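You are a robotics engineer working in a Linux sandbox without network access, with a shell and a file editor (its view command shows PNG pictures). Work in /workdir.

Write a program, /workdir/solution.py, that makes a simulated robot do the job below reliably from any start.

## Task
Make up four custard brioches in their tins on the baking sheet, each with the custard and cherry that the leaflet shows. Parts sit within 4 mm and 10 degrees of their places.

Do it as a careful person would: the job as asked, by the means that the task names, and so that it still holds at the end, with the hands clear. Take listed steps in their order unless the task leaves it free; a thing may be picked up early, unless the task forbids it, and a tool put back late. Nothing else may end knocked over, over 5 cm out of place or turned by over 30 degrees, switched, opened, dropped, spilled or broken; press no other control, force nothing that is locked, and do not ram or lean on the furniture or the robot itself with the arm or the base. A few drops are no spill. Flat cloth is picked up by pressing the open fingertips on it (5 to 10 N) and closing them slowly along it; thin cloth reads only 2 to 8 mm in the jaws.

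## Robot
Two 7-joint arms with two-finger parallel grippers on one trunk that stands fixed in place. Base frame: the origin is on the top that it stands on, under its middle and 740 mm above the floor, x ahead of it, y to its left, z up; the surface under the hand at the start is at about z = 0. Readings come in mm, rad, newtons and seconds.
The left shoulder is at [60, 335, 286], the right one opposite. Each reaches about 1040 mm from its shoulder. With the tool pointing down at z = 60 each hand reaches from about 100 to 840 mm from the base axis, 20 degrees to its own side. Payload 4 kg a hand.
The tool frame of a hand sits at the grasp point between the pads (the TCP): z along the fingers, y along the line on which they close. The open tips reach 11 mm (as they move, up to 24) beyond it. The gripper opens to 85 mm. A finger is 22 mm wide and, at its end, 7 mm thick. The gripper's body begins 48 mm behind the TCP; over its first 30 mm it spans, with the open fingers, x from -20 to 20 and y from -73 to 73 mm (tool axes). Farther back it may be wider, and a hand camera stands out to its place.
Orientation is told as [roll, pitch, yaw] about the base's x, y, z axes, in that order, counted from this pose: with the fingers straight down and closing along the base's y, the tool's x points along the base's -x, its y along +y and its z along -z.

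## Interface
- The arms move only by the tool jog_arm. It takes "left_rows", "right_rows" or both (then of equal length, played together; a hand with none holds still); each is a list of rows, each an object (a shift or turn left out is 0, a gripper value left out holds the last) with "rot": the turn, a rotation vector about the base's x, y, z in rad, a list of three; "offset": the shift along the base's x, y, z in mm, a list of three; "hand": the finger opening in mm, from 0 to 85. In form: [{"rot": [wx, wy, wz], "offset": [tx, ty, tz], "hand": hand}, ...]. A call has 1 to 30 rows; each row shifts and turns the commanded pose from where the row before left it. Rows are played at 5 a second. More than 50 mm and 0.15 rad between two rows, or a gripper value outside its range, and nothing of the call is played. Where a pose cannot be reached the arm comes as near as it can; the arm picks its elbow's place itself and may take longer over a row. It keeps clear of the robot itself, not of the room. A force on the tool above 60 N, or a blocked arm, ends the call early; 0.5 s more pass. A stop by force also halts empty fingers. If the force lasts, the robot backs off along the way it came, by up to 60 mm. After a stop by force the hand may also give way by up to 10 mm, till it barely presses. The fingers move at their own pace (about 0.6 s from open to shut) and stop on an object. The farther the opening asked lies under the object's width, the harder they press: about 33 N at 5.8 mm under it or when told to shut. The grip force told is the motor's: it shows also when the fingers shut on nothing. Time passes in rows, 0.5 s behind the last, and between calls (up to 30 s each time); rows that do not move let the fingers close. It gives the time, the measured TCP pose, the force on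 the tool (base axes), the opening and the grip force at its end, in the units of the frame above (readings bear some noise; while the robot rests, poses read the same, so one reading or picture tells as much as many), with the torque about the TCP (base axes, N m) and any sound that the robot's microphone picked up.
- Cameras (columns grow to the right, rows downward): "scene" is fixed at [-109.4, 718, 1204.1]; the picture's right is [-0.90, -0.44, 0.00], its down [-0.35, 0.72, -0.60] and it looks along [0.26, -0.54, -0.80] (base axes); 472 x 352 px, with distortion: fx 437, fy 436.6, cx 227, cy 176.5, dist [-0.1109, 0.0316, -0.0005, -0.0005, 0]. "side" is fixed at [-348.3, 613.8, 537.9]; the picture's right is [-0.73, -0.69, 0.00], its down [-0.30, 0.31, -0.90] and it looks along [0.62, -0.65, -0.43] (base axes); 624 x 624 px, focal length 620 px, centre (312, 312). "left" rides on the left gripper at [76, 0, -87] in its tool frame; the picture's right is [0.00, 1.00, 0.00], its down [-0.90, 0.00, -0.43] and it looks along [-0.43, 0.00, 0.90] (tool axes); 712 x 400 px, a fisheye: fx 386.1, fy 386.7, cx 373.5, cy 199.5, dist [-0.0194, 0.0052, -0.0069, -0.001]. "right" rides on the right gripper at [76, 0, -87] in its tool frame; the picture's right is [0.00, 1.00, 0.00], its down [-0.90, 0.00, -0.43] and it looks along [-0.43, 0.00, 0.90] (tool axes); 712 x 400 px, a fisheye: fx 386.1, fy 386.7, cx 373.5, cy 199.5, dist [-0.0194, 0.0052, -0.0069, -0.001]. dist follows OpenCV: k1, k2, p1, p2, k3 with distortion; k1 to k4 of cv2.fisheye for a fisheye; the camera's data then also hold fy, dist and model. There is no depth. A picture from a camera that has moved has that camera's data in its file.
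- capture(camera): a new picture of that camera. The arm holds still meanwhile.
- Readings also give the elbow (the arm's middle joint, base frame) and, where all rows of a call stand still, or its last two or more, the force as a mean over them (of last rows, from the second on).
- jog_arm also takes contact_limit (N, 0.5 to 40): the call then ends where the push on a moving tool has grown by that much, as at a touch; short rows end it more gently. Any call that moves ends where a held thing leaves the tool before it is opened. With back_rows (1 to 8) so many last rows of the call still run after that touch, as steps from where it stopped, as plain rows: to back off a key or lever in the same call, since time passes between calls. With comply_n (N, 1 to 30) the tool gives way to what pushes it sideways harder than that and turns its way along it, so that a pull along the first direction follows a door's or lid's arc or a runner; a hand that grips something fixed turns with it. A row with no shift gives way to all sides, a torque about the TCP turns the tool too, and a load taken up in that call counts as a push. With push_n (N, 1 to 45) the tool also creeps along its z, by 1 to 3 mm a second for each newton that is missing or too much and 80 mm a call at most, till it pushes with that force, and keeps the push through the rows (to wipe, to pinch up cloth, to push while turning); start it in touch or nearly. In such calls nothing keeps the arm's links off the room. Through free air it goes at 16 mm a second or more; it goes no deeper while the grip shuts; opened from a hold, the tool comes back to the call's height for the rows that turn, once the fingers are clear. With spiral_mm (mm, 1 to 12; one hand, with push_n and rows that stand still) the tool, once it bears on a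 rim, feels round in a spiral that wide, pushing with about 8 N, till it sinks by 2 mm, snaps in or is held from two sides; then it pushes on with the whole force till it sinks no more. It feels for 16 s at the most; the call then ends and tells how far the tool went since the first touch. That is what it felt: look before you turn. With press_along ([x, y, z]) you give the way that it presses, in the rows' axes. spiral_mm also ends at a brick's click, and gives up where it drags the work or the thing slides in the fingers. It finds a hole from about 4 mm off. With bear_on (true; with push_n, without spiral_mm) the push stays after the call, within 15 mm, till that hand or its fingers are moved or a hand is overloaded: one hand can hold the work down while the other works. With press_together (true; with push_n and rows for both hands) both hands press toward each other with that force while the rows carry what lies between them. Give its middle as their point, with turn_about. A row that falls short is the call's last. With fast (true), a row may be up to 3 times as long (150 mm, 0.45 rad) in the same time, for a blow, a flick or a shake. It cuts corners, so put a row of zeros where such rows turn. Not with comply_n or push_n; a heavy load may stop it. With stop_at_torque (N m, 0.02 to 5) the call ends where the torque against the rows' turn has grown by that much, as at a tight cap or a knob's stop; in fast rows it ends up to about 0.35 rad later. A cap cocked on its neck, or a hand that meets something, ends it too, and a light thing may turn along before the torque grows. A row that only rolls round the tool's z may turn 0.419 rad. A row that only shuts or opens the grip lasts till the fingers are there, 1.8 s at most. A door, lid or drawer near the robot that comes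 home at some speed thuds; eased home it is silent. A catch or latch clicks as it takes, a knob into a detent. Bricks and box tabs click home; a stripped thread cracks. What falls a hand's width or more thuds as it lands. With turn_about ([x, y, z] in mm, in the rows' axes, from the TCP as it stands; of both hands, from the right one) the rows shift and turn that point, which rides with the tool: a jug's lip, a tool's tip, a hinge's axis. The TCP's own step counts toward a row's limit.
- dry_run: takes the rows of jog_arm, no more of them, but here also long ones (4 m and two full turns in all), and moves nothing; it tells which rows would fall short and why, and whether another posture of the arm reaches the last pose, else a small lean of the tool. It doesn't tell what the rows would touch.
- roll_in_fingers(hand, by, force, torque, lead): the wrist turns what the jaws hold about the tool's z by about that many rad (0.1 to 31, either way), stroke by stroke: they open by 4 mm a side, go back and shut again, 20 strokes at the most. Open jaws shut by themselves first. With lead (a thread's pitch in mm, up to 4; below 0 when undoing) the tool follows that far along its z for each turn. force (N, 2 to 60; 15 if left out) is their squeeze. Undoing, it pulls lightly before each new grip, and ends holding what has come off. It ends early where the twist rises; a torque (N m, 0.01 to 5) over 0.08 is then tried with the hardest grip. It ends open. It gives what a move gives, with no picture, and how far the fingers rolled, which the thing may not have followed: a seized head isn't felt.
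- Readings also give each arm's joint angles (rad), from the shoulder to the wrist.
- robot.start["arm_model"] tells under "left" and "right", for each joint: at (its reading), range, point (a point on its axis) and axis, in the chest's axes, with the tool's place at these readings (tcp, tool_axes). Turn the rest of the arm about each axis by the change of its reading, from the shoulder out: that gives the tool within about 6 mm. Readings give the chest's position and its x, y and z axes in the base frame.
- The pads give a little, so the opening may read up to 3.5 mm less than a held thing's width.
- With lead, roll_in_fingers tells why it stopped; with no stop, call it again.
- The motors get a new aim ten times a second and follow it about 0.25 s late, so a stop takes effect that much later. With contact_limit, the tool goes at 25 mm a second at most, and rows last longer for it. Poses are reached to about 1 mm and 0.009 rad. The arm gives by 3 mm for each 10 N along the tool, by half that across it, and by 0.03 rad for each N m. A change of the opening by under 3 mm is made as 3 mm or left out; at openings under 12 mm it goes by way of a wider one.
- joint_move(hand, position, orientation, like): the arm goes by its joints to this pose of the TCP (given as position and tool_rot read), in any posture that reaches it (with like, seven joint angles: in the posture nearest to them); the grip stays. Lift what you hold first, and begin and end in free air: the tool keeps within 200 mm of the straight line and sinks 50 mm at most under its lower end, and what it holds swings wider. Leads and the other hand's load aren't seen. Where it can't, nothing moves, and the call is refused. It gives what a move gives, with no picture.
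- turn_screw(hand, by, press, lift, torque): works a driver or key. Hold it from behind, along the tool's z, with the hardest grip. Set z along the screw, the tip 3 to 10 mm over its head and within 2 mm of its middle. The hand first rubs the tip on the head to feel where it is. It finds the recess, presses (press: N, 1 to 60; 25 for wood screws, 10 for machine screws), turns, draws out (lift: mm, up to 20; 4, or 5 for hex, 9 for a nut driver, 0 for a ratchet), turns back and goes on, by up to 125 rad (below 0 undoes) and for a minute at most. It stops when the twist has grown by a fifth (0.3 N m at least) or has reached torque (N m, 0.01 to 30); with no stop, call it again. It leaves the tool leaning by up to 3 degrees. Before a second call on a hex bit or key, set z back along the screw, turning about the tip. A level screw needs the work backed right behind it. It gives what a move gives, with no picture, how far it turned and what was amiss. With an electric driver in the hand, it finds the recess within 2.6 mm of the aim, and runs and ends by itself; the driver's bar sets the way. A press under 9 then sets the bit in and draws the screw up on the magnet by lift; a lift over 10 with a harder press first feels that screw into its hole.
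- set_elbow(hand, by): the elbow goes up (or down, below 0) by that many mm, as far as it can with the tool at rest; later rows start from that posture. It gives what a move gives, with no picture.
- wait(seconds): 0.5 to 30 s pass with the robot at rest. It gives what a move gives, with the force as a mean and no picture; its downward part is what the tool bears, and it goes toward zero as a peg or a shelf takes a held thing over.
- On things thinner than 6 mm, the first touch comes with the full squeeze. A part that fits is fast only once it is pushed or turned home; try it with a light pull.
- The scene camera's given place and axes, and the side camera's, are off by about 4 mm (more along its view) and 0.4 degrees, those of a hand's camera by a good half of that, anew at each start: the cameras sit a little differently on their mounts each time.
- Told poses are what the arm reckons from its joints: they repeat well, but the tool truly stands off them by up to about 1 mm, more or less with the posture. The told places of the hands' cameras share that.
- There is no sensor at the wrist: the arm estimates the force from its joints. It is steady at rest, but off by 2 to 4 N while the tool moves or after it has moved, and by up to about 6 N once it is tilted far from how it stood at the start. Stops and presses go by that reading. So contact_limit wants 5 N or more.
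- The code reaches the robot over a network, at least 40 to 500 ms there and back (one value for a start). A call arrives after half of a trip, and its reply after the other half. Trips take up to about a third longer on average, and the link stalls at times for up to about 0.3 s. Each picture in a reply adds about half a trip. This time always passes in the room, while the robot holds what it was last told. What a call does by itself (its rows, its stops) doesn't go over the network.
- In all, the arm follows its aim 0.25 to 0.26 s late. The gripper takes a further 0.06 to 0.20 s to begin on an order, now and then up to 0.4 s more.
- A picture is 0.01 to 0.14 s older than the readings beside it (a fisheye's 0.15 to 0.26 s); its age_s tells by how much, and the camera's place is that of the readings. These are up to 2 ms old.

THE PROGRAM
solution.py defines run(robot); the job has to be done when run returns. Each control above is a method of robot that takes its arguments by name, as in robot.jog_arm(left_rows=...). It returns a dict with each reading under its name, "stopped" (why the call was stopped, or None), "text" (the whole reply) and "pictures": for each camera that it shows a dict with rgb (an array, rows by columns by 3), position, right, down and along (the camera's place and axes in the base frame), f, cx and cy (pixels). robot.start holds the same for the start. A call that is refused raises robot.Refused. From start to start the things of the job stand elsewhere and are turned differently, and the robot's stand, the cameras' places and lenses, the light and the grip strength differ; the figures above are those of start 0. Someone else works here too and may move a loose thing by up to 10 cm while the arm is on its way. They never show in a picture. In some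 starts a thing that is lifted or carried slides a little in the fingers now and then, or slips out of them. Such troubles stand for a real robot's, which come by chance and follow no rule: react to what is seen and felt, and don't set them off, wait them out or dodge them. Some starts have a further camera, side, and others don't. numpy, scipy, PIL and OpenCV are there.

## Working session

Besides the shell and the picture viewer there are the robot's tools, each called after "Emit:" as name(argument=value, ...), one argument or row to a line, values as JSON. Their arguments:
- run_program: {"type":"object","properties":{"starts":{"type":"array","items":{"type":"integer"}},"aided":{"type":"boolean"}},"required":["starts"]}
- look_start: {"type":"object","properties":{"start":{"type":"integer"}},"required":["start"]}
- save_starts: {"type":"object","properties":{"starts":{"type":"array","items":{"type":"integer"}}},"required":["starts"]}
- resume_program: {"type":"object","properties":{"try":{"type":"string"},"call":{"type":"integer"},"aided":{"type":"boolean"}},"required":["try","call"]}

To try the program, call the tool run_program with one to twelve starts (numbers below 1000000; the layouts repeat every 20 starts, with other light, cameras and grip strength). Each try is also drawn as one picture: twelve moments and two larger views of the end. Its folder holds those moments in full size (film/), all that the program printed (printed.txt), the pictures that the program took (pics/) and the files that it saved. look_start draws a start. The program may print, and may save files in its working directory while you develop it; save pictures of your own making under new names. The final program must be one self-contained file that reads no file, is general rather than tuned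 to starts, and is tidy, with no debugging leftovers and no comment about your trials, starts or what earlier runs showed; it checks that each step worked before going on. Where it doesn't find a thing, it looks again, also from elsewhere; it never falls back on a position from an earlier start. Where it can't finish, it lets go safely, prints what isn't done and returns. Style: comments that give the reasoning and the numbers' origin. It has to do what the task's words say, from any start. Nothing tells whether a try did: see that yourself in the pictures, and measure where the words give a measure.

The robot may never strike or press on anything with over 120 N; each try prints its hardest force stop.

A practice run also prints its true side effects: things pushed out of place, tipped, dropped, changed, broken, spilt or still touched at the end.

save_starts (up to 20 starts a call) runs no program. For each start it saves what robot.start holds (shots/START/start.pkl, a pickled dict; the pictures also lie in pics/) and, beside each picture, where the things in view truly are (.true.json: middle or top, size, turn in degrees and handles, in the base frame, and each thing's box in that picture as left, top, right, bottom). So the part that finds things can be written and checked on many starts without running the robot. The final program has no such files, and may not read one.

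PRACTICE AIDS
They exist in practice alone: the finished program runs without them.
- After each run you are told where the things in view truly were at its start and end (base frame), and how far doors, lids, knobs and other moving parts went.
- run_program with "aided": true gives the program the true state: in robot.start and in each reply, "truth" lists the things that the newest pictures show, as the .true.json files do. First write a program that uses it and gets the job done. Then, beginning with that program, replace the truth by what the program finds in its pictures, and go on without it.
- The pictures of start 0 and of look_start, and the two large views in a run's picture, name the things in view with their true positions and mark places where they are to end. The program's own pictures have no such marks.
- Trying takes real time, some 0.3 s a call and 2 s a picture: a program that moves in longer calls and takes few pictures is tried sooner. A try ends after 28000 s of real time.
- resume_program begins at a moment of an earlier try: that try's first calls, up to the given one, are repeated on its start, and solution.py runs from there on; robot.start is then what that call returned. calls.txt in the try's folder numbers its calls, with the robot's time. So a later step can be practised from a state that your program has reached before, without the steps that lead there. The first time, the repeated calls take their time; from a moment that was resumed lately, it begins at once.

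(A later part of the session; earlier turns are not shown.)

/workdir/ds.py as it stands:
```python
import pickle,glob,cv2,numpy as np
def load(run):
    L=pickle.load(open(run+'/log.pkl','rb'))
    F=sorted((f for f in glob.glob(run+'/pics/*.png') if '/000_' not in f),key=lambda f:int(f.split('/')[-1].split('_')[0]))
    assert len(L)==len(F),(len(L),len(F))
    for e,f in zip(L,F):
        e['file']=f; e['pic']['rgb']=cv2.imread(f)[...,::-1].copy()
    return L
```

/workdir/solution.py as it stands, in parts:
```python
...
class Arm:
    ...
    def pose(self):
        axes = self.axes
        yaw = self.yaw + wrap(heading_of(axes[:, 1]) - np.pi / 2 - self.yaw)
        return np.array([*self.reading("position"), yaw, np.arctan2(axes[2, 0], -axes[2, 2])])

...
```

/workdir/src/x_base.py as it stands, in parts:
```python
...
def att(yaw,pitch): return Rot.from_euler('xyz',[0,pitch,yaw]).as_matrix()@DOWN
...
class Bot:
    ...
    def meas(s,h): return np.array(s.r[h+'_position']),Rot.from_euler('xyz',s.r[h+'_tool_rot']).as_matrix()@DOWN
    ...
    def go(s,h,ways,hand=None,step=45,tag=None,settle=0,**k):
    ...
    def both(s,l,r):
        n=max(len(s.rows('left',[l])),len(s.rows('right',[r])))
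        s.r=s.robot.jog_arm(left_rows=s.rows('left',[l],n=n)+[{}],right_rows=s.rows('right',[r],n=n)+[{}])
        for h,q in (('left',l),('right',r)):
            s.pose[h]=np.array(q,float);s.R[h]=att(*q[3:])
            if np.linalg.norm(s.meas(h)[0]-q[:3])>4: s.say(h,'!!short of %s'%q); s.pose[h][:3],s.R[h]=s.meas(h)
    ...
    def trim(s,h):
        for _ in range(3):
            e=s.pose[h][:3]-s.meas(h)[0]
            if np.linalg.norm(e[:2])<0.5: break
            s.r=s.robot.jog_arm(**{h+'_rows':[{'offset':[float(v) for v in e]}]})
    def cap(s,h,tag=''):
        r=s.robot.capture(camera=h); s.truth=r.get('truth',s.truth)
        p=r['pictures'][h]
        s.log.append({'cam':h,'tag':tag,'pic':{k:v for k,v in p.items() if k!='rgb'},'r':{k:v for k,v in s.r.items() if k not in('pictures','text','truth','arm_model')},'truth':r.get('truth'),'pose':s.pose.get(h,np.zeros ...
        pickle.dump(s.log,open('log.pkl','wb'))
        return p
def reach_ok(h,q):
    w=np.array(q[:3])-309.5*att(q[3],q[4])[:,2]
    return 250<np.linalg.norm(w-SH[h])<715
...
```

```bash
cd /workdir && cat src/g_job.py
```

```text
# ----------------------------------------------------------------------------------------- the job

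# Rows of survey poses for the left hand (x, z, pitch, the y's); the right hand keeps 630 mm to its
# right. From each the camera sees about 350 x 500 mm of the table, so together they overlap on all
# that the arms can reach. The second set is for another try from elsewhere.
SURVEYS = [[(442, 227, 0.25, (50, 260, 470)), (271, 219, 0.445, (470, 260, 50))],
           [(410, 190, 0.2, (10, 160, 400, 600)), (300, 190, 0.55, (600, 400, 160, 10))]]
TOUCH = 7.0  # N: the least that ends a descent without the force reading's drift doing so
TRIES = 8  # moves spent on one part before it is given up


class Job:
    def __init__(self, robot):
        self.robot, self.readings = robot, dict(robot.start)
        self.arms = [Arm(robot, self.readings, name) for name in ("left", "right")]
        self.arm = self.arms[0]  # the one at work; the other one rests
        self.scene = Scene()
        self.planner = Planner(self.scene, self.arms)
        self.grip = None  # the stance in which the held part was taken, with that part as it now sits
        self.sighted = None  # the held part as the camera last made it out, in the tool frame
        self.surveys = itertools.cycle(SURVEYS)

    # ---- moving

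    @property
    def load(self):
        return self.grip and self.grip.load

    def move(self, poses, **options):
        arrived = self.arm.follow(poses, **options)
        if self.grip and not self.arm.grips:
            self.let_go()
            raise Setback("the part has slipped out of the fingers")
        return arrived

    def rise(self):
        above = self.planner.aloft(self.arm.pose, self.arm.opening, self.load, room=2.0)
        above = shifted(self.arm.pose, 50 * UP) if above is None else above
        if apart(above, self.arm.pose) > 2:
            self.move([above], step=15)

    def travel(self, goal, opening=None):
        """Go to a pose above `goal`: first straight up, then across."""
        arm = self.arm
        widest = max(opening or 0, arm.opening)
        route = self.planner.route(arm, arm.pose, goal, widest, self.load)
        if route is None:
            raise Setback("there is no clear way")
        if route[0][2] > arm.pose[2] + 4:
            self.move(route[:1], step=15)
        if not self.move(route[1:], opening=opening):
            raise Setback("the arm didn't get there")

    def park(self):
        arm = self.arm
        if not arm.resting:
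            try:
                self.travel(arm.rest, 85.0)
            except Setback:  # high up and over the board's middle, any turn is free
                high = np.array([330, arm.pose[1], 220, *arm.pose[3:]])
                arm.follow([shifted(arm.pose, 60 * UP), high, arm.rest], opening=85.0)
        if not arm.elbow_out:
            arm.turn_elbow_out()

    def choose(self, stances):
        """The first of these stances that the robot confirms it can get to; its arm takes over the work."""
        for stance in itertools.islice(stances, 12):
            if stance.arm is not self.arm:
                self.park()
                self.arm = stance.arm
            opening = self.arm.opening if self.grip else max(stance.opening, self.arm.opening)
            route = self.planner.route(self.arm, self.arm.pose, stance.pose, opening, self.load)
            if route and self.arm.can_follow(route + [stance.pose]):
                return stance
        return None

    # ---- looking

    def look(self):
        view = self.arm.look()
        self.scene.held = self.load and self.load.out_of_frame(view.tool_at, view.tool_axes)
        return view

    def look_around(self, point, distance=190):
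        """Views of this point from three places side by side, as far as they can be reached."""
        views = []
        for aside in (-70, 0, 70):
            stance = self.choose(self.planner.viewpoints(point, distance, aside, self.arm))
            if stance:
                self.travel(stance.pose, stance.opening)
                views.append(self.look())
        if not views:
            raise Setback("there is nowhere to look from")
        return views

    def sweep(self, left, right):
        """Move both hands at once, high over the table."""
        count = max(len(spaced([arm.pose, goal], 45)) for arm, goal in zip(self.arms, (left, right)))
        rows = {}
        for arm, goal in zip(self.arms, (left, right)):
            rows[f"{arm.name}_rows"] = arm.rows([*np.linspace(arm.pose, goal, count + 1)[1:], goal])
            rows[f"{arm.name}_rows"][0]["hand"] = 85.0
            arm.yaw = goal[3]
        self.readings.update(self.robot.jog_arm(**rows))

    def survey(self):
        """Picture the whole table with both cameras and find everything on it. Tells whether it could."""
        views = {arm: [] for arm in self.arms}
        for x, z, pitch, ys in next(self.surveys):
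            for y in ys:
                self.sweep(np.array([x, y, z, 0, pitch]), np.array([x, y - 630, z, 0, pitch]))
                for arm in self.arms:
                    views[arm].append(arm.look())
        self.sweep(*(arm.rest for arm in self.arms))
        for arm, own in views.items():
            if not arm.lens.mount.any():
                arm.lens = calibrate(own)
                for view in own:
                    view.correct(arm.lens)
        views = sum(views.values(), [])
        if not self.scene.find_furniture(views):
            return False
        self.scene.loose = []
        self.scene.search(views, self.scene.board.centre, np.inf)
        return True

    def check_sheet(self):
        """Look the sheet over, and take out of the stacks what isn't in its place. Tells whether all was."""
        scene = self.scene
        views = self.look_around(scene.sheet.centre + 40 * UP, 240)
        if scene.refit_sheet(views, (5, 3, 2, 1.5)) < FOUND:
            self.park()
            self.survey()
            views = self.look_around(scene.sheet.centre + 40 * UP, 240)
        count = sum(map(len, scene.stacks))
        for k, stack in enumerate(scene.stacks):
            if stack and not scene.check_top(k, views):
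                close = self.look_around(stack[-1].centre)
                while stack and not scene.check_top(k, close):
                    stack.pop()
        scene.refresh(views, scene.sheet.centre, 200)
        return count == sum(map(len, scene.stacks))

    def examine(self, part):
        """Work out from close by just how a part lies."""
        views = self.look_around(part.centre)
        self.scene.refresh(views, part.centre, 80)
        found = part in self.scene.loose and self.scene.identify(part.colour, part.centre, views, [part])
        if found and found.score > part.score - 0.03:
            part.take_over(found)
        part.tell_ends(views)

    def measure_load(self, view):
        """Follow any slide in the fingers. Only changes are used, as those are free of the model's errors."""
        before, at, axes = self.sighted, view.tool_at, view.tool_axes
        guess = before.out_of_frame(at, axes)
        now = self.scene.fit(guess, [view], near(guess, 4, 0.25), (7, 5, 4, 3, 2, 1.5, 1.5, 1), [self.scene.held])
        self.sighted = now = now.in_frame(at, axes)
        if min(now.score, before.score) > FOUND:
            load = self.load
            load.centre = load.centre + now.centre - before.centre
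            if load.kind is not CHERRY:
                load.axis = unit(load.axis + now.axis - before.axis)
            self.scene.held = load.out_of_frame(at, axes)

    # ---- taking and leaving

    def take(self, part, place, seating):
        """Grip a loose part and lift it. Tells whether it is held so that it can go straight to its place."""
        scene, examined, seen = self.scene, False, False
        for _ in range(5):
            if not part.stands and not examined:
                self.examine(part)
                examined, seen = True, False
            if part not in scene.loose:
                raise Setback(f"the {part} isn't where it was")
            grip = self.choose(self.planner.grips(part, place, True, self.arm)) if seating and part.stands else None
            direct = grip is not None
            grip = grip or self.choose(self.planner.grips(part, place, False, self.arm))
            if grip is None:
                raise Setback(f"there is no way to grip the {part}")
            above = self.planner.aloft(grip.pose, grip.opening, room=2.0)
            # What the camera saw from within this distance is as good as what it would see from there.
            if seen and apart(self.arm.pose, above) < 25:
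                self.travel(grip.pose, grip.opening)
                self.close_on(part, grip)
                return direct
            self.travel(grip.pose, grip.opening)
            view = self.look()
            scene.refresh([view], part.centre, 80)
            if not examined:
                part.tell_ends([view])
            seen = True
        raise Setback(f"the {part} looks different each time")

    def close_on(self, part, grip):
        arm = self.arm
        if not arm.follow([grip.pose], step=10, contact_limit=TOUCH):
            raise Setback(f"the fingers met something beside the {part}")
        arm.trim(grip.pose)
        arm.set_opening(part.kind.squeeze)
        if not arm.grips:
            arm.set_opening(grip.opening)
            raise Setback(f"the fingers didn't get hold of the {part}")
        self.scene.loose.remove(part)
        load = part.in_frame(arm.reading("position"), arm.axes)
        load.centre[1] = 0.0  # the jaws have centred it
        self.grip = replace(grip, load=load)
        self.sighted = load.moved(load.centre, load.axis)
        self.sighted.score = 0.0  # nothing to compare the first sighting with
        self.measure_load(self.look())
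        self.rise()

    def let_go(self):
        self.grip = self.scene.held = None

    def releases(self, k, seating):
        scene, load = self.scene, self.load
        place = scene.place(k, load.colour)
        if not seating:
            here = load.out_of_frame(self.arm.reading("position"), self.arm.axes)
            return self.planner.releases(self.grip, None, self.planner.spots(here, place))
        if scene.stacks[k]:
            # Aim at the hollow as it is, but up to 1 mm toward the ring, so that offsets don't add up.
            off = (scene.stacks[k][-1].centre - place.centre) * [1, 1, 0]
            place.centre += off - unit(off) * min(np.linalg.norm(off), 1.0)
        # A tin's twelve flutes go square to the sheet. Jaws on two crests read 57.4, across flats 55.8.
        flutes = np.pi / 12 if load.kind is TIN and self.arm.opening < 56.6 else 0.0
        return self.planner.releases(self.grip, place, [], first_yaw=scene.sheet.heading + flutes)

    def leave(self, k, seating):
        """Set the held part into its seat on ring k, or else on a free spot. Tells whether it was seated."""
        scene, arm, looked_at = self.scene, self.arm, None
        for _ in range(5):
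            release = self.choose(self.releases(k, True)) if seating else None
            seating = release is not None
            release = release or self.choose(self.releases(k, False))
            if release is None:
                raise Setback(f"there is nowhere to put the {self.load}")
            part = self.load.out_of_frame(release.pose[:3], attitude(release.pose))
            if looked_at is not None and np.linalg.norm(part.centre - looked_at) < 25:
                self.set_down(release)
                break
            # From 40 mm past it, the camera looks steeply down on the place, clear of what is held.
            above = self.planner.aloft(release.pose, arm.opening, self.load)
            past = shifted(release.pose if above is None else above, 40 * level(release.pose[3]))
            route = self.planner.route(arm, arm.pose, past, arm.opening, self.load)
            self.travel(past if route and arm.can_follow(route) else release.pose)
            view, looked_at = self.look(), part.centre
            self.measure_load(view)
            if seating:
                on_sheet = scene.refit_sheet([view], (4, 3, 2, 1.5)) > FOUND
                if not (scene.check_top(k, [view]) if scene.stacks[k] else on_sheet):
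                    raise Setback(f"the seat for the {self.load} isn't as it was")
            else:
                scene.refresh([view], part.centre, 80)
        else:
            raise Setback(f"the place for the {self.load} looks different each time")
        if seating:
            scene.stacks[k].append(scene.place(k, part.colour))
        else:
            kind = part.kind
            tilt = 0.0 if part.tilt < kind.rights + 0.1 or kind is CHERRY else kind.lying
            axis = np.cos(tilt) * UP + np.sin(tilt) * level(heading_of(part.axis))
            scene.loose.append(part.moved([*part.centre[:2], BOARD_TOP + kind.depth(axis)], axis))
        self.rise()
        if seating and not scene.check_top(k, [self.look()]):
            raise Setback(f"the {part} doesn't sit right")
        return seating

    def set_down(self, release):
        self.travel(release.pose)
        self.arm.trim(np.array([*release.pose[:2], self.arm.pose[2], *release.pose[3:]]))
        # A touch within the last 4 mm is the part reaching its seat early, after a slide in the fingers.
        if not self.move([release.pose], step=10, contact_limit=TOUCH) and apart(self.arm.pose, release.pose) > 4:
            raise Setback(f"the {self.load} met something on its way down")
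        self.arm.set_opening(release.opening)
        self.let_go()

    # ---- the order of work

    def advance(self, k):
        """One move toward the next part on ring k: seat it, stand it up, or clear a stray off the sheet."""
        scene = self.scene
        colour = RECIPES[k][len(scene.stacks[k])]
        place = scene.place(k, colour)
        strays = [p for p in scene.loose if scene.sheet.outside(p.centre) < 0]
        parts = strays or [p for p in scene.loose if p.colour == colour]
        if not parts:
            self.park()
            self.survey()
            return
        # Those that stand go first, which leaves more room for standing the others up.
        part = min(parts, key=lambda p: (p.colour == colour, p.score < PLAIN[p.colour] - 0.1, not p.stands,
                                         np.linalg.norm(p.centre - place.centre)))
        self.leave(k, self.take(part, place, part.colour == colour and len(strays) < 2))

    def recover(self, k):
        """After a setback: free the hand, then see how things stand where it happened."""
        scene = self.scene
        self.rise()
        point = self.arm.pose[:3] * [1, 1, 0] + 25 * UP
        if self.grip:
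            self.leave(k, False)
        if scene.sheet.outside(point) < 40:
            self.check_sheet()
        else:
            scene.refresh(self.look_around(point, 230), point, 200)

    def work(self):
        for self.arm in self.arms:
            if not self.arm.elbow_out:
                self.arm.follow([self.arm.rest])
                self.arm.turn_elbow_out()
        if not any(self.survey() for _ in range(3)):
            return
        stacks, tries, troubled = self.scene.stacks, dict.fromkeys(itertools.product(range(4), repeat=2), 0), False
        for _ in range(4 * len(tries) + 2 * TRIES):
            # The leaflet's order: all tins, all dough, all custard, all cherries, each the silver ones first.
            due = [(layer, k) for (layer, k), count in tries.items() if len(stacks[k]) == layer and count < TRIES]
            try:
                if troubled:
                    self.recover(due[0][1] if due else 0)
                elif not due:
                    if self.check_sheet():
                        return
                else:
                    tries[due[0]] += 1
                    if not self.arm.elbow_out:
                        self.park()
                    self.advance(due[0][1])
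                troubled = False
            except Setback as setback:
                print(f"Taking stock: {setback}.")
                troubled = bool(self.grip) or not troubled

    def finish(self):
        """Leave nothing in the fingers, take the hands away and tell what is missing."""
        if self.grip:
            self.arm.follow([shifted(self.arm.pose, -(self.arm.pose[2] - 10) * UP)], step=10, contact_limit=TOUCH)
            self.arm.set_opening(self.grip.opening)
            self.let_go()
        if self.scene.sheet:
            self.park()
        lacking = [f"{Part(colour, UP, UP)} on ring {k + 1}"
                   for k, (recipe, stack) in enumerate(zip(RECIPES, self.scene.stacks)) for colour in recipe[len(stack):]]
        print("Not done: " + ", ".join(lacking) + "." if lacking else "All four brioches are made up.")


def run(robot):
    job = Job(robot)
    try:
        job.work()
    except robot.Refused as refusal:
        print(f"The robot refused a call: {refusal}")
    finally:
        job.finish()
```

```bash
cd /workdir && cat src/x_log.py src/x_trace.py dev.py && cat tab.txt | head -60
```

```text
# ======================= dev only =======================
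import pickle, time, traceback
LOGF=open('log.txt','w')
def log(*a):
    print(*a,file=LOGF); LOGF.flush()
def rr(v,n=1): return np.round(np.array(v,float),n).tolist()
class Proxy:
    def __init__(s,robot):
        s.r=robot; s.start=robot.start; s.Refused=robot.Refused; s.last=dict(robot.start); s.log=[]; s.truth=robot.start.get('truth'); s.n=0; s.tag=''
    def __getattr__(s,name):
        f=getattr(s.r,name)
        def g(**k):
            s.n+=1
            try: r=f(**k)
            except s.Refused as e:
                log('   REFUSED',name,e); raise
            if name=='capture':
                h=k['camera'];p=r['pictures'][h]; s.truth=r.get('truth')
                s.log.append({'cam':h,'tag':s.tag,'n':s.n,'pic':{a:v for a,v in p.items() if a!='rgb'},'r':{a:v for a,v in s.last.items() if a not in('pictures','text','truth','arm_model')},'truth':r.get('truth'),'pose':np.zeros(5)})
                pickle.dump(s.log,open('log.pkl','wb'))
            elif name=='dry_run':
                if 'fall short' in r['text']: log('   #%d dry:'%s.n,r['text'][:200])
            else:
                s.last.update(r)
                extra=[l for l in r['text'].split('\n') if 'sound' in l.lower() or 'heard' in l.lower() or 'short' in l.lower()]
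                if r['stopped'] or extra: log('   #%d %s STOP'%(s.n,name),r['stopped'],extra)
            return r
        return g

_run=run
_P=None
def _fmt(x):
    if isinstance(x,Part): return '%s@%s t%d az%d s%.2f'%(x,rr(x.centre),np.degrees(x.tilt),np.degrees(heading_of(x.axis)),x.score)
    if isinstance(x,Stance): return '%s %s o%d c%.1f'%(x.arm.name,rr(x.pose,2),x.opening,x.cost)
    if isinstance(x,np.ndarray): return str(rr(x,2))
    if isinstance(x,(list,tuple)): return '[%d]'%len(x)
    if isinstance(x,float): return '%.2f'%x
    if isinstance(x,(View,)) or hasattr(x,'__next__'): return ''
    return str(x)
_depth=[0]
def _trace(cls,name,after=None,enter=True,tag=False):
    f=getattr(cls,name)
    def g(self,*a,**k):
        if enter: log(' '*_depth[0]+'#%d t%.0f %s'%(_P.n,_P.last['time_s'],name),*[_fmt(x) for x in a])
        old=_P.tag
        if tag: _P.tag=name
        _depth[0]+=1
        try: r=f(self,*a,**k)
        except Setback as e:
            if not getattr(e,'logged',0): log(' '*_depth[0]+'!! SETBACK',e); e.logged=1
            raise
        finally: _depth[0]-=1; _P.tag=old
        if after: log(' '*_depth[0]+' %s ->'%name,after(self,r,*a))
        return r
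    setattr(cls,name,g)
def _true(p):
    T=[t for t in (_P.truth or []) if p.kind.name.split()[0] in t['name'] and (p.kind is DOUGH or p.colour in t['name'])]
    if not T: return ''
    t=min(T,key=lambda t:np.linalg.norm(np.array(t['centre'])-p.centre))
    return ' [true err %s tilt %d]'%(rr(p.centre-t['centre']),t['tilt'])
for _n in('advance','recover','check_sheet','park','leave','finish'): _trace(Job,_n,tag=True)
_trace(Job,'survey',lambda s,r:str(r)+''.join('\n      '+_fmt(p) for p in s.scene.loose),tag=True)
_trace(Job,'take',tag=True)
_trace(Job,'examine',lambda s,r,p:_fmt(p)+_true(p),tag=True)
_trace(Job,'close_on',lambda s,r,p,g:'w%.1f f%.1f'%(s.arm.opening,s.arm.reading('grip_force')),tag=True)
_trace(Job,'set_down',lambda s,r,g:'miss %s'%rr(s.arm.pose-g.pose,2),tag=True)
_trace(Job,'measure_load',lambda s,r,v:'load %s %s seen %s %s s%.2f w%.1f f%.1f'%(rr(s.load.centre),rr(s.load.axis,2),rr(s.sighted.centre),rr(s.sighted.axis,2),s.sighted.score,s.arm.opening,s.arm.reading('grip_force'))+_true(s.scene.held),enter=False)
_trace(Scene,'refresh',lambda s,r,v,pt,rad:'; '.join(_fmt(p)+_true(p) for p in s.loose if np.linalg.norm((p.centre-pt)[:2])<rad)+' lacking '+str({c:s.lacking(c) for c in KINDS if s.lacking(c)}),enter=False)
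_trace(Scene,'refit_sheet',lambda s,r,*a:'%.2f %s %.1f'%(r,rr(s.sheet.centre[:2]),np.degrees(s.sheet.heading)),enter=False)
_fits=[]
_fit=Scene.fit
def _fit2(s,*a,**k):
    r=_fit(s,*a,**k); _fits.append(r); del _fits[:-2]; return r
Scene.fit=_fit2
_trace(Scene,'check_top',lambda s,r,k,v:'%s %s n%d off %s s%.2f tilt %.1f s%.2f'%(r,_fits[0],len(v),rr((_fits[0].centre-s.ring(k))[:2]),_fits[0].score,np.degrees(_fits[1].tilt),_fits[1].score)+_true(_fits[0]),enter=False)
_trace(Part,'dimple',lambda s,r,v:'%s %.2f'%(s,r),enter=False)
def run(robot):
    global _P
    _P=Proxy(robot)
    try: _run(_P)
    except BaseException:
        log(traceback.format_exc()); raise
    finally:
        log('END calls',_P.n,'pics',len(_P.log),'time',_P.last['time_s'],'cpu',time.process_time())
import ds,glob,cv2,numpy as np,pickle,time
src=''.join(open(f).read() for f in sorted(glob.glob('/workdir/src/[a-w]_*.py')))
import os
if not os.path.exists('/workdir/lib.py') or open('/workdir/lib.py').read()!=src: open('/workdir/lib.py','w').write(src)
from lib import *
def tool(e):
    h=e['cam'];r=e['r'];return np.array(r[h+'_position']),Rotation.from_euler('xyz',r[h+'_tool_rot']).as_matrix()@DOWN_AXES,r[h+'_grip_width']
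def views(run,verbose=False,keep=None):
    L=[e for e in ds.load(run) if e['cam'] in('left','right')];M={}
    Z=Lens(np.zeros(6),np.zeros(2))
    for h in ('left','right'):
        M[h]=calibrate([View(e['pic'],*tool(e),Z) for e in [e for e in L if e['cam']==h and tool(e)[2]>60][:6]])
        if verbose: print(run[-7:],h,(M[h].mount*[1,1,1,1e3,1e3,1e3]).round(1),M[h].cast.round(2))
    if keep: L=[e for e in L if keep(e)]
    for e in L: e['v']=View(e['pic'],*tool(e),M[e['cam']])
    return L
def draw(v,edges,im=None,S=1,col=(0,255,0)):
    if im is None: im=cv2.resize(v.picture['rgb'][...,::-1],None,fx=S,fy=S,interpolation=cv2.INTER_CUBIC)
    for u in v.project(edges): cv2.circle(im,tuple(((u+0.5)*S).astype(int)),1,col,-1)
    return im
def sheetpic(ims,cols,out):
    ims=list(ims)
    while len(ims)%cols: ims.append(ims[0]*0)
    cv2.imwrite(out,np.vstack([np.hstack(ims[i:i+cols]) for i in range(0,len(ims),cols)]))
== start 0 ['scene', 'right', 'left', 'side'] [443.2, 122.1, 326.3] [458.5, -292.4, 325.4] [0.0, -0.0, 285.7] 16
    black fluted tin [385.0, 245.0, 25.0] [58.0, 58.0, 25.0] 153.0 0 [12.0, 37.0]
    black fluted tin [505.0, 180.0, 25.0] [58.0, 58.0, 25.0] -53.0 0 [12.0, 37.0]
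    green candied cherry [240.0, -280.0, 21.0] [19.0, 19.0, 17.0] -90.0 0 [12.0, 29.0]
    hollowed dough ball [185.0, 147.0, 32.0] [49.0, 49.0, 40.0] 7.0 0 [12.0, 52.0]
    hollowed dough ball [276.0, -401.0, 32.0] [49.0, 49.0, 40.0] -122.0 0 [12.0, 52.0]
    hollowed dough ball [461.0, -552.0, 32.0] [49.0, 49.0, 40.0] 157.0 0 [12.0, 52.0]
    hollowed dough ball [476.0, 275.0, 32.0] [49.0, 49.0, 40.0] -15.0 0 [12.0, 52.0]
    red candied cherry [240.0, -345.0, 21.0] [19.0, 19.0, 17.0] -90.0 0 [12.0, 29.0]
    red candied cherry [300.0, -280.0, 21.0] [19.0, 19.0, 17.0] -90.0 0 [12.0, 29.0]
    ringed baking sheet [345.0, -100.0, 19.0] [220.0, 220.0, 13.0] -90.0 0 [12.0, 25.0]
    set chocolate custard [348.0, -417.0, 23.0] [26.0, 26.0, 22.0] -135.0 0 [12.0, 34.0]
    set chocolate custard [368.0, -354.0, 23.0] [26.0, 26.0, 22.0] 28.0 0 [12.0, 34.0]
    set vanilla custard [465.0, -245.0, 23.0] [26.0, 26.0, 22.0] -80.0 0 [12.0, 34.0]
    set vanilla custard [470.0, -344.0, 23.0] [26.0, 26.0, 22.0] -46.0 0 [12.0, 34.0]
    silver fluted tin [165.0, 40.0, 19.0] [58.0, 58.0, 25.0] -173.0 26 [-7.0, 44.0]
    silver fluted tin [270.0, 357.0, 25.0] [58.0, 58.0, 25.0] -177.0 0 [12.0, 37.0]
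== start 1 ['scene', 'right', 'left', 'side'] [445.0, 114.6, 282.5] [498.1, -380.5, 250.5] [-0.1, -0.1, 285.7] 16
    black fluted tin [201.0, 327.0, 25.0] [58.0, 58.0, 25.0] -89.0 0 [12.0, 37.0]
    black fluted tin [522.0, 236.0, 20.0] [58.0, 58.0, 25.0] -38.0 65 [-17.0, 58.0]
    green candied cherry [223.0, -272.0, 21.0] [19.0, 19.0, 17.0] -91.0 0 [12.0, 29.0]
    hollowed dough ball [312.0, -472.0, 32.0] [49.0, 49.0, 40.0] 37.0 0 [12.0, 52.0]
    hollowed dough ball [317.0, 307.0, 32.0] [49.0, 49.0, 40.0] -109.0 0 [12.0, 52.0]
    hollowed dough ball [474.0, 155.0, 32.0] [49.0, 49.0, 40.0] 97.0 0 [12.0, 52.0]
    hollowed dough ball [484.0, -435.0, 32.0] [49.0, 49.0, 40.0] 56.0 0 [12.0, 52.0]
    red candied cherry [222.0, -337.0, 21.0] [19.0, 19.0, 17.0] -91.0 0 [12.0, 29.0]
    red candied cherry [283.0, -273.0, 21.0] [19.0, 19.0, 17.0] -91.0 0 [12.0, 29.0]
    ringed baking sheet [331.0, -94.0, 19.0] [220.0, 220.0, 13.0] -91.0 0 [12.0, 25.0]
    set chocolate custard [287.0, -584.0, 13.0] [26.0, 26.0, 22.0] -175.0 90 [-3.0, 29.0]
    set chocolate custard [361.0, -341.0, 23.0] [26.0, 26.0, 22.0] -114.0 0 [12.0, 34.0]
    set vanilla custard [235.0, -408.0, 23.0] [26.0, 26.0, 22.0] -110.0 0 [12.0, 34.0]
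    set vanilla custard [488.0, -65.0, 23.0] [26.0, 26.0, 22.0] -7.0 0 [12.0, 34.0]
    silver fluted tin [176.0, 214.0, 25.0] [58.0, 58.0, 25.0] 11.0 0 [12.0, 37.0]
    silver fluted tin [419.0, 353.0, 25.0] [58.0, 58.0, 25.0] -58.0 0 [12.0, 37.0]
== start 2 ['scene', 'right', 'left', 'side'] [539.7, 64.0, 345.5] [441.3, -401.2, 251.3] [0.1, -0.1, 285.6] 16
    black fluted tin [237.0, 85.0, 25.0] [58.0, 58.0, 25.0] -62.0 0 [12.0, 37.0]
    black fluted tin [397.0, 275.0, 25.0] [58.0, 58.0, 25.0] 139.0 0 [12.0, 37.0]
    green candied cherry [240.0, -280.0, 21.0] [19.0, 19.0, 17.0] -90.0 0 [12.0, 29.0]
    hollowed dough ball [220.0, -494.0, 32.0] [49.0, 49.0, 40.0] -79.0 0 [12.0, 52.0]
    hollowed dough ball [303.0, -547.0, 32.0] [49.0, 49.0, 40.0] -106.0 0 [12.0, 52.0]
    hollowed dough ball [366.0, 386.0, 22.0] [49.0, 49.0, 40.0] 118.0 62 [-14.0, 58.0]
    hollowed dough ball [498.0, 194.0, 32.0] [49.0, 49.0, 40.0] -5.0 0 [12.0, 52.0]
    red candied cherry [240.0, -345.0, 21.0] [19.0, 19.0, 17.0] -90.0 0 [12.0, 29.0]
    red candied cherry [300.0, -280.0, 21.0] [19.0, 19.0, 17.0] -90.0 0 [12.0, 29.0]
    ringed baking sheet [345.0, -100.0, 19.0] [220.0, 220.0, 13.0] -90.0 0 [12.0, 25.0]
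    set chocolate custard [183.0, -305.0, 23.0] [26.0, 26.0, 22.0] 46.0 0 [12.0, 34.0]
    set chocolate custard [372.0, -331.0, 23.0] [26.0, 26.0, 22.0] -130.0 0 [12.0, 34.0]
    set vanilla custard [490.0, -73.0, 23.0] [26.0, 26.0, 22.0] -18.0 0 [12.0, 34.0]
    set vanilla custard [509.0, -375.0, 23.0] [26.0, 26.0, 22.0] 72.0 0 [12.0, 34.0]
    silver fluted tin [167.0, -39.0, 19.0] [58.0, 58.0, 25.0] 109.0 28 [-10.0, 48.0]
    silver fluted tin [249.0, 268.0, 25.0] [58.0, 58.0, 25.0] -27.0 0 [12.0, 37.0]
== start 3 ['scene', 'right', 'left', 'side'] [388.8, 245.2, 296.0] [443.4, -121.2, 315.5] [-0.1, -0.0, 285.7] 16
    black fluted tin [324.0, 257.0, 25.0] [58.0, 58.0, 25.0] 96.0 0 [12.0, 37.0]
    black fluted tin [460.0, 407.0, 25.0] [58.0, 58.0, 25.0] -52.0 0 [12.0, 37.0]
    green candied cherry [240.0, -80.0, 21.0] [19.0, 19.0, 17.0] -90.0 0 [12.0, 29.0]
    hollowed dough ball [207.0, 261.0, 32.0] [49.0, 49.0, 40.0] 137.0 0 [12.0, 52.0]
    hollowed dough ball [324.0, 424.0, 32.0] [49.0, 49.0, 40.0] 101.0 0 [12.0, 52.0]
    hollowed dough ball [452.0, -310.0, 32.0] [49.0, 49.0, 40.0] 25.0 0 [12.0, 52.0]
    hollowed dough ball [465.0, -147.0, 32.0] [49.0, 49.0, 40.0] -8.0 0 [12.0, 52.0]
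    red candied cherry [240.0, -145.0, 21.0] [19.0, 19.0, 17.0] -90.0 0 [12.0, 29.0]
```

```bash
cd /workdir && ls runs/ && ls runs/008_start201 && grep -n -B3 -A3 "STOP" runs/008_start201/log.txt | cut -c1-260 | head -120
```

```text
002_start4
003_start4
004_start4
005_start10
006_start21
006_start26
006_start28
006_start31
006_start33
006_start36
007_start100
007_start101
007_start102
007_start103
007_start104
007_start105
007_start107
007_start109
007_start114
007_start115
007_start117
007_start118
008_start200
008_start201
008_start202
008_start205
calls.txt
film
film.png
log.pkl
log.txt
pics
printed.txt
solution.py
153- #244 t362 take dough ball@[311.9, -471.8, 32.0] t0 az132 s0.86 dough ball@[280.8, -143.6, 38.5] t0 az0 s0.00 True
154-   refresh -> dough ball@[311.1, -471.5, 32.0] t0 az-36 s0.77 [true err [-0.9, 0.5, -0.0] tilt 0] lacking {'silver': -1}
155-  #249 t370 close_on dough ball@[311.1, -471.5, 32.0] t0 az-36 s0.77 right [313.43, -472.84, 57.07, -0.52, 0.15] o74 c0.6
156:   #253 jog_arm STOP stopped in row 2 (right hand): the held thing left the tool; the commanded pose is now the measured one []
157-    measure_load -> load [-1.6, 0.0, 25.1] [0.15, -0.0, -0.99] seen [-2.2, 0.2, 27.0] [0.13, -0.02, -0.99] s0.49 w44.5 f2.0 [true err [-1.1, 0.1, -0.0] tilt 0]
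158-   close_on -> w44.5 f1.6
159- #255 t379 leave 3 True
--
296-   refresh -> vanilla custard@[389.3, 98.4, 23.0] t0 az68 s0.87 [true err [0.3, -0.6, 0.0] tilt 0] lacking {'silver': -2}
297-   dimple -> vanilla custard 1.28
298-  #460 t609 close_on vanilla custard@[389.3, 98.4, 23.0] t0 az68 s0.87 right [389.32, 98.39, 47.42, 0.0, 0.0] o51 c0.3
299:   #464 jog_arm STOP stopped in row 2 (right hand): the held thing left the tool; the commanded pose is now the measured one []
300-    measure_load -> load [-0.1, 0.0, 23.5] [0.0, 0.0, -1.0] seen [-0.6, -1.0, 24.2] [0.12, 0.05, -0.99] s0.77 w22.9 f1.7 [true err [0.3, -0.2, -0.0] tilt 0]
301-   close_on -> w22.3 f1.3
302- #466 t618 leave 0 True
--
385-   examine -> vanilla custard@[323.5, -39.3, 29.1] t89 az-179 s0.62 [true err [0.5, -0.3, -2.9] tilt 54]
386-   refresh -> vanilla custard@[321.7, -40.0, 29.2] t90 az-177 s0.71 [true err [-1.3, -1.0, -2.8] tilt 54] lacking {'silver': -3}
387-  #591 t765 close_on vanilla custard@[321.7, -40.0, 29.2] t90 az-177 s0.71 right [322.8, -39.97, 45.85, 0.05, 0.3] o51 c11.7
388:   #595 jog_arm STOP stopped in row 2 (right hand): the held thing left the tool; the commanded pose is now the measured one []
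389-   !! SETBACK the fingers didn't get hold of the vanilla custard
390-#596 t774 recover 1
391- #597 t775 check_sheet
--
585-   refresh -> chocolate custard@[359.9, -341.1, 23.0] t0 az-168 s0.55 [true err [-1.1, -0.1, -0.0] tilt 0]; green cherry@[281.0, -337.9, 20.3] t0 az-132 s0.96 [true err [58.0, -65.9, -0.7] tilt 0] lacking {'silver': -3}
586-   dimple -> chocolate custard 1.32
587-  #878 t1134 close_on chocolate custard@[359.9, -341.1, 23.0] t0 az-168 s0.55 right [359.93, -341.13, 47.41, -0.52, 0.0] o51 c0.5
588:   #881 jog_arm STOP stopped in row 2 (right hand): the held thing left the tool; the commanded pose is now the measured one []
589-   !! SETBACK the fingers didn't get hold of the chocolate custard
590-#882 t1141 recover 2
591-  refresh -> red cherry@[220.8, -337.0, 20.3] t0 az38 s0.95 [true err [-1.2, -0.0, -0.7] tilt 0]; red cherry@[281.9, -273.0, 20.3] t0 az-33 s0.94 [true err [-1.1, -0.0, -0.7] tilt 0]; green cherry@[222.2, -272.2, 20.3] t0 az3 s0.90 [true err [-0.8, -0.2, -
--
838-   refresh -> chocolate custard@[389.4, 98.3, 23.0] t0 az-125 s0.49 [true err [0.4, 0.3, -0.0] tilt 0] lacking {'dough': 1}
839-   dimple -> chocolate custard 1.40
840-  #1286 t1680 close_on chocolate custard@[389.4, 98.3, 23.0] t0 az-125 s0.49 right [389.36, 98.27, 47.41, 0.0, 0.0] o51 c0.4
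841:   #1290 jog_arm STOP stopped in row 2 (right hand): the held thing left the tool; the commanded pose is now the measured one []
842-   !! SETBACK the fingers didn't get hold of the chocolate custard
843-#1291 t1688 recover 3
844-  refresh -> vanilla custard@[434.2, 171.6, 24.8] t91 az170 s0.82 [true err [0.2, -1.4, 1.8] tilt 90] lacking {'dough': 1, 'chocolate': 1}
```

```bash
cd /workdir && cat src/x_base.py src/x_grip.py && head -30 runs/008_start201/calls.txt | cut -c1-250; tail -20 runs/008_start201/printed.txt | cut -c1-400
```

```text
import numpy as np, pickle, time
from scipy.spatial.transform import Rotation as Rot
DOWN=np.diag([-1.,1,-1])
SH={'left':np.array([60,335,286.]),'right':np.array([60,-335,286.])}
def att(yaw,pitch): return Rot.from_euler('xyz',[0,pitch,yaw]).as_matrix()@DOWN
def ext(w): return 24.2-57.15+np.sqrt(57.15**2-(w/2-5.3)**2)
class Bot:
    def __init__(s,robot):
        s.robot=robot; s.r=robot.start; s.truth=robot.start.get('truth'); s.log=[]
        s.pose={};s.R={}
        for h in SH:
            s.pose[h]=np.r_[s.r[h+'_position'],0,0]; s.R[h]=s.meas(h)[1]
    def meas(s,h): return np.array(s.r[h+'_position']),Rot.from_euler('xyz',s.r[h+'_tool_rot']).as_matrix()@DOWN
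    def rows(s,h,ways,step=45,turn=0.14,n=None):
        a=s.pose[h];R=s.R[h];out=[]
        for b in ways:
            b=np.array(b,float);d=b-a
            k=n or int(max(1,np.ceil(np.linalg.norm(d[:3])/step),np.ceil(np.linalg.norm(d[3:])/turn)))
            for i in range(1,k+1):
                q=a+d*i/k;Rn=att(q[3],q[4])
                out.append({'rot':[float(v) for v in Rot.from_matrix(Rn@R.T).as_rotvec()],'offset':[float(v) for v in d[:3]/k]});R=Rn
            a=b
        return out
    def dry(s,h,ways):
        r=s.robot.dry_run(**{h+'_rows':s.rows(h,ways,400,0.7)})
        s.why=r['text']; return 'every row' in r['text']
    def say(s,h,tag):
        r=s.r; print(tag,h,r[h+'_position'],r[h+'_tool_rot'],r['stopped'],r['time_s'],'w',r[h+'_grip_width'],'f',r[h+'_grip_force'],r[h+'_wrist_force'],[k+str(v) for k,v in r.items() if 'sound' in k or 'hear' in k])
    def go(s,h,ways,hand=None,step=45,tag=None,settle=0,**k):
        rows=s.rows(h,ways,step)+[{}]*settle
        if hand is not None: rows[0]['hand']=hand
        for i in range(0,len(rows),30):
            s.r=s.robot.jog_arm(**{h+'_rows':rows[i:i+30]},**k)
            if s.r['stopped']: break
        s.pose[h]=np.array(ways[-1],float); s.R[h]=att(*ways[-1][3:])
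        p,R=s.meas(h)
        if s.r['stopped'] or np.linalg.norm(p-s.pose[h][:3])>4:
            s.say(h,'!!short of %s'%np.round(ways[-1],2)); s.pose[h][:3]=p; s.R[h]=R
            return False
        if tag: s.say(h,tag)
        return True
    def both(s,l,r):
        n=max(len(s.rows('left',[l])),len(s.rows('right',[r])))
        s.r=s.robot.jog_arm(left_rows=s.rows('left',[l],n=n)+[{}],right_rows=s.rows('right',[r],n=n)+[{}])
        for h,q in (('left',l),('right',r)):
            s.pose[h]=np.array(q,float);s.R[h]=att(*q[3:])
            if np.linalg.norm(s.meas(h)[0]-q[:3])>4: s.say(h,'!!short of %s'%q); s.pose[h][:3],s.R[h]=s.meas(h)
    def grip(s,h,w,tag=None):
        s.r=s.robot.jog_arm(**{h+'_rows':[{'hand':float(w)},{}]})
        if s.r['stopped']: s.pose[h][:3],s.R[h]=s.meas(h)
        if tag: s.say(h,tag)
    def trim(s,h):
        for _ in range(3):
            e=s.pose[h][:3]-s.meas(h)[0]
            if np.linalg.norm(e[:2])<0.5: break
            s.r=s.robot.jog_arm(**{h+'_rows':[{'offset':[float(v) for v in e]}]})
    def cap(s,h,tag=''):
        r=s.robot.capture(camera=h); s.truth=r.get('truth',s.truth)
        p=r['pictures'][h]
        s.log.append({'cam':h,'tag':tag,'pic':{k:v for k,v in p.items() if k!='rgb'},'r':{k:v for k,v in s.r.items() if k not in('pictures','text','truth','arm_model')},'truth':r.get('truth'),'pose':s.pose.get(h,np.zeros(5)).copy()})
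        pickle.dump(s.log,open('log.pkl','wb'))
        return p
def reach_ok(h,q):
    w=np.array(q[:3])-309.5*att(q[3],q[4])[:,2]
    return 250<np.linalg.norm(w-SH[h])<715
PARK={'left':[330,480,260,0,0],'right':[330,-540,260,0,0]}
def run(robot):
    b=Bot(robot)
    T=list(b.truth); sheet=T[0]['centre']; sx,sy=sheet[:2]
    things=[t for t in T[1:]]
    things.append({'name':'green candied cherry','centre':[300,sy-245,21]})
    def now(t):
        c=[u for u in b.truth if u['name']==t['name']]
        u=min(c,key=lambda u:np.linalg.norm(np.subtract(u['centre'],t['centre'])))
        return u
    b.both(PARK['left'],PARK['right'])
    A=[(-50,50),(50,-50)];B=[(50,50),(-50,-50)]
    steps=[('silver',A,[52,53],46,0),('black',B,[50,54],46,0),('dough',A+B,[47,46,45,43.5],55,0),('vanilla',A,[24,23],45,0),('chocolate',B,[22,21],45,0),('red',A,[17.5,16.5],40.5,0),('green',B,[15.5,14.5],40.5,0)]
    for key,places,ws,gz,_ in steps:
        items=[t for t in things if key in t['name'].split()]
        for t,pl,w in zip(items,places,ws):
            x,y,z=t['centre']; h='left' if y>sy else 'right'
            pitch=next(p for p in np.arange(0,0.8,0.05) if reach_ok(h,[x,y,gz,0,p]))
            op={'silver':72,'black':72,'dough':66}.get(key,42)
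            back=-att(0,pitch)[:,2]
            def P(x,y,dz): return [*(np.array([x,y,z])+back*(gz-z)+[0,0,dz]),0,pitch]
            b.go(h,[[*b.pose[h][:2],160,0,0],P(x,y,110),P(x,y,45)],hand=op,settle=1); b.cap(h,'hover '+key)
            if 'size' in t:
                u=now(t)
                if u['centre']!=t['centre']: print('MOVED',t,u); x,y,z=u['centre']; b.go(h,[P(x,y,45)])
            b.go(h,[P(x,y,0)],step=15);b.trim(h); b.cap(h,'around '+key)
            b.grip(h,w,f'grip {key} {w}')
            b.go(h,[P(x,y,20)],step=10,tag='lift')
            X,Y=sx+pl[0],sy+pl[1]
            b.go(h,[P(x,y,100),P(X,Y,100)],step=35,tag='carried',settle=1); b.cap(h,'over '+key)
            dz={'silver':2,'black':2,'dough':6,'vanilla':31,'chocolate':31,'red':49,'green':49}[key]
            b.go(h,[P(X,Y,dz+20)],step=20);b.trim(h);b.cap(h,'near '+key)
            b.go(h,[P(X,Y,dz)],step=6,tag='down');b.trim(h); b.cap(h,'down '+key)
            def near(): return [(u['name'],u['centre'],u['tilt']) for u in b.truth if np.hypot(u['centre'][0]-X,u['centre'][1]-Y)<40]
            print('  held',near())
            b.grip(h,w+10); b.go(h,[P(X,Y,dz+60)],step=20,settle=1); b.cap(h,'after '+key)
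            print('  after',near())
            b.go(h,[P(X,Y,dz+100),PARK[h]])
    b.go('left',[[sx,sy,200,0,0]],settle=1);b.cap('left','end')
    b.go('left',[[sx-100,sy,110,0,-0.6]],settle=1);b.cap('left','end')
1 2.3 s jog_arm
2 17.0 s joint_move
3 19.1 s jog_arm
4 19.4 s capture
5 19.9 s capture
6 22.1 s jog_arm
7 22.4 s capture
8 22.9 s capture
9 25.8 s jog_arm
10 26.1 s capture
11 26.6 s capture
12 29.4 s jog_arm
13 29.7 s capture
14 30.2 s capture
15 32.6 s jog_arm
16 33.0 s capture
17 33.5 s capture
18 35.8 s jog_arm
19 36.1 s capture
20 36.6 s capture
21 41.0 s jog_arm
22 50.6 s dry_run
23 56.7 s jog_arm
24 58.5 s jog_arm
25 58.8 s capture
26 59.8 s dry_run
27 61.1 s jog_arm
28 63.1 s jog_arm
29 64.3 s jog_arm
30 65.6 s jog_arm
Taking stock: the seat for the vanilla custard isn't as it was.
Taking stock: the seat for the vanilla custard isn't as it was.
Taking stock: the seat for the vanilla custard isn't as it was.
Taking stock: the seat for the vanilla custard isn't as it was.
Taking stock: the seat for the vanilla custard isn't as it was.
Taking stock: the seat for the vanilla custard isn't as it was.
Taking stock: the fingers didn't get hold of the chocolate custard.
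Taking stock: the seat for the chocolate custard isn't as it was.
Taking stock: the seat for the chocolate custard isn't as it was.
Taking stock: the seat for the chocolate custard isn't as it was.
Taking stock: the seat for the chocolate custard isn't as it was.
Taking stock: the seat for the chocolate custard isn't as it was.
Taking stock: the seat for the chocolate custard isn't as it was.
Taking stock: the fingers didn't get hold of the chocolate custard.
Taking stock: the chocolate custard isn't where it was.
Taking stock: the part has slipped out of the fingers.
Taking stock: the chocolate custard isn't where it was.
Taking stock: the chocolate custard isn't where it was.
Taking stock: the chocolate custard isn't where it was.
Not done: dough ball on ring 1, vanilla custard on ring 1, red cherry on ring 1, vanilla custard on ring 2, red cherry on ring 2, chocolate custard on ring 3, green cherry on ring 3, chocolate custard on ring 4, green cherry on ring 4.
```

```bash
cd /workdir && cat > src/x_grip2.py <<'EOF'
PARK={'left':[330,480,260,0,0],'right':[330,-540,260,0,0]}
def run(robot):
    b=Bot(robot); out=open('log.txt','w')
    T=[t for t in b.truth if t['tilt']<5 and 'sheet' not in t['name'] and 'tin' not in t['name']]
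    b.both(PARK['left'],PARK['right'])
    plan={'vanilla':(51,[[22]]),'chocolate':(51,[[28.5,28.5,25.2,22]]),'dough':(74,[[53,53,50,46.7,43.5]]),'red':(44,[[16.5]]),'green':(44,[[23,23,19.7,16.5]])}
    for key,(op,(seq,)) in plan.items():
        for t in [t for t in T if key in t['name'].split()][:2]:
            x,y,z=t['centre']; h='left' if y>-50 else 'right'
            gz={'dough':57.3,'red':40.8,'green':40.8}.get(key,47.4)
            ps=[p for p in np.arange(0,0.8,0.05) if reach_ok(h,[x,y,gz,0,p])]
            if not ps or x>480 or x<215: continue
            pitch=ps[0]; back=-att(0,pitch)[:,2]
            def P(dz): return [*(np.array([x,y,z])+back*(gz-z)+[0,0,dz]),0,pitch]
            b.go(h,[[*b.pose[h][:2],160,0,0],P(110),P(45)],hand=op,settle=1); b.cap(h,'hover')
            u=min([u for u in b.truth if u['name']==t['name']],key=lambda u:np.linalg.norm(np.subtract(u['centre'],t['centre'])))
            x,y,z=u['centre']
            b.go(h,[P(45),P(0)],step=15);b.trim(h)
            for rep in range(6):
                r=robot.jog_arm(**{h+'_rows':[{'hand':float(w)} for w in seq]+[{}]})
                a=(r[h+'_grip_width'],r[h+'_grip_force'],r['time_s'],'STOP' if r['stopped'] else '')
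                r=robot.wait(seconds=0.6)
                print(key,rep,a,(r[h+'_grip_width'],r[h+'_grip_force']),file=out,flush=True)
                b.r=robot.jog_arm(**{h+'_rows':[{'hand':float(op)},{}]})
            b.pose[h][:3],b.R[h]=b.meas(h)
            b.go(h,[P(100),PARK[h]])
EOF
cat src/x_base.py src/x_grip2.py > solution.py
```

```text
(no output)
```

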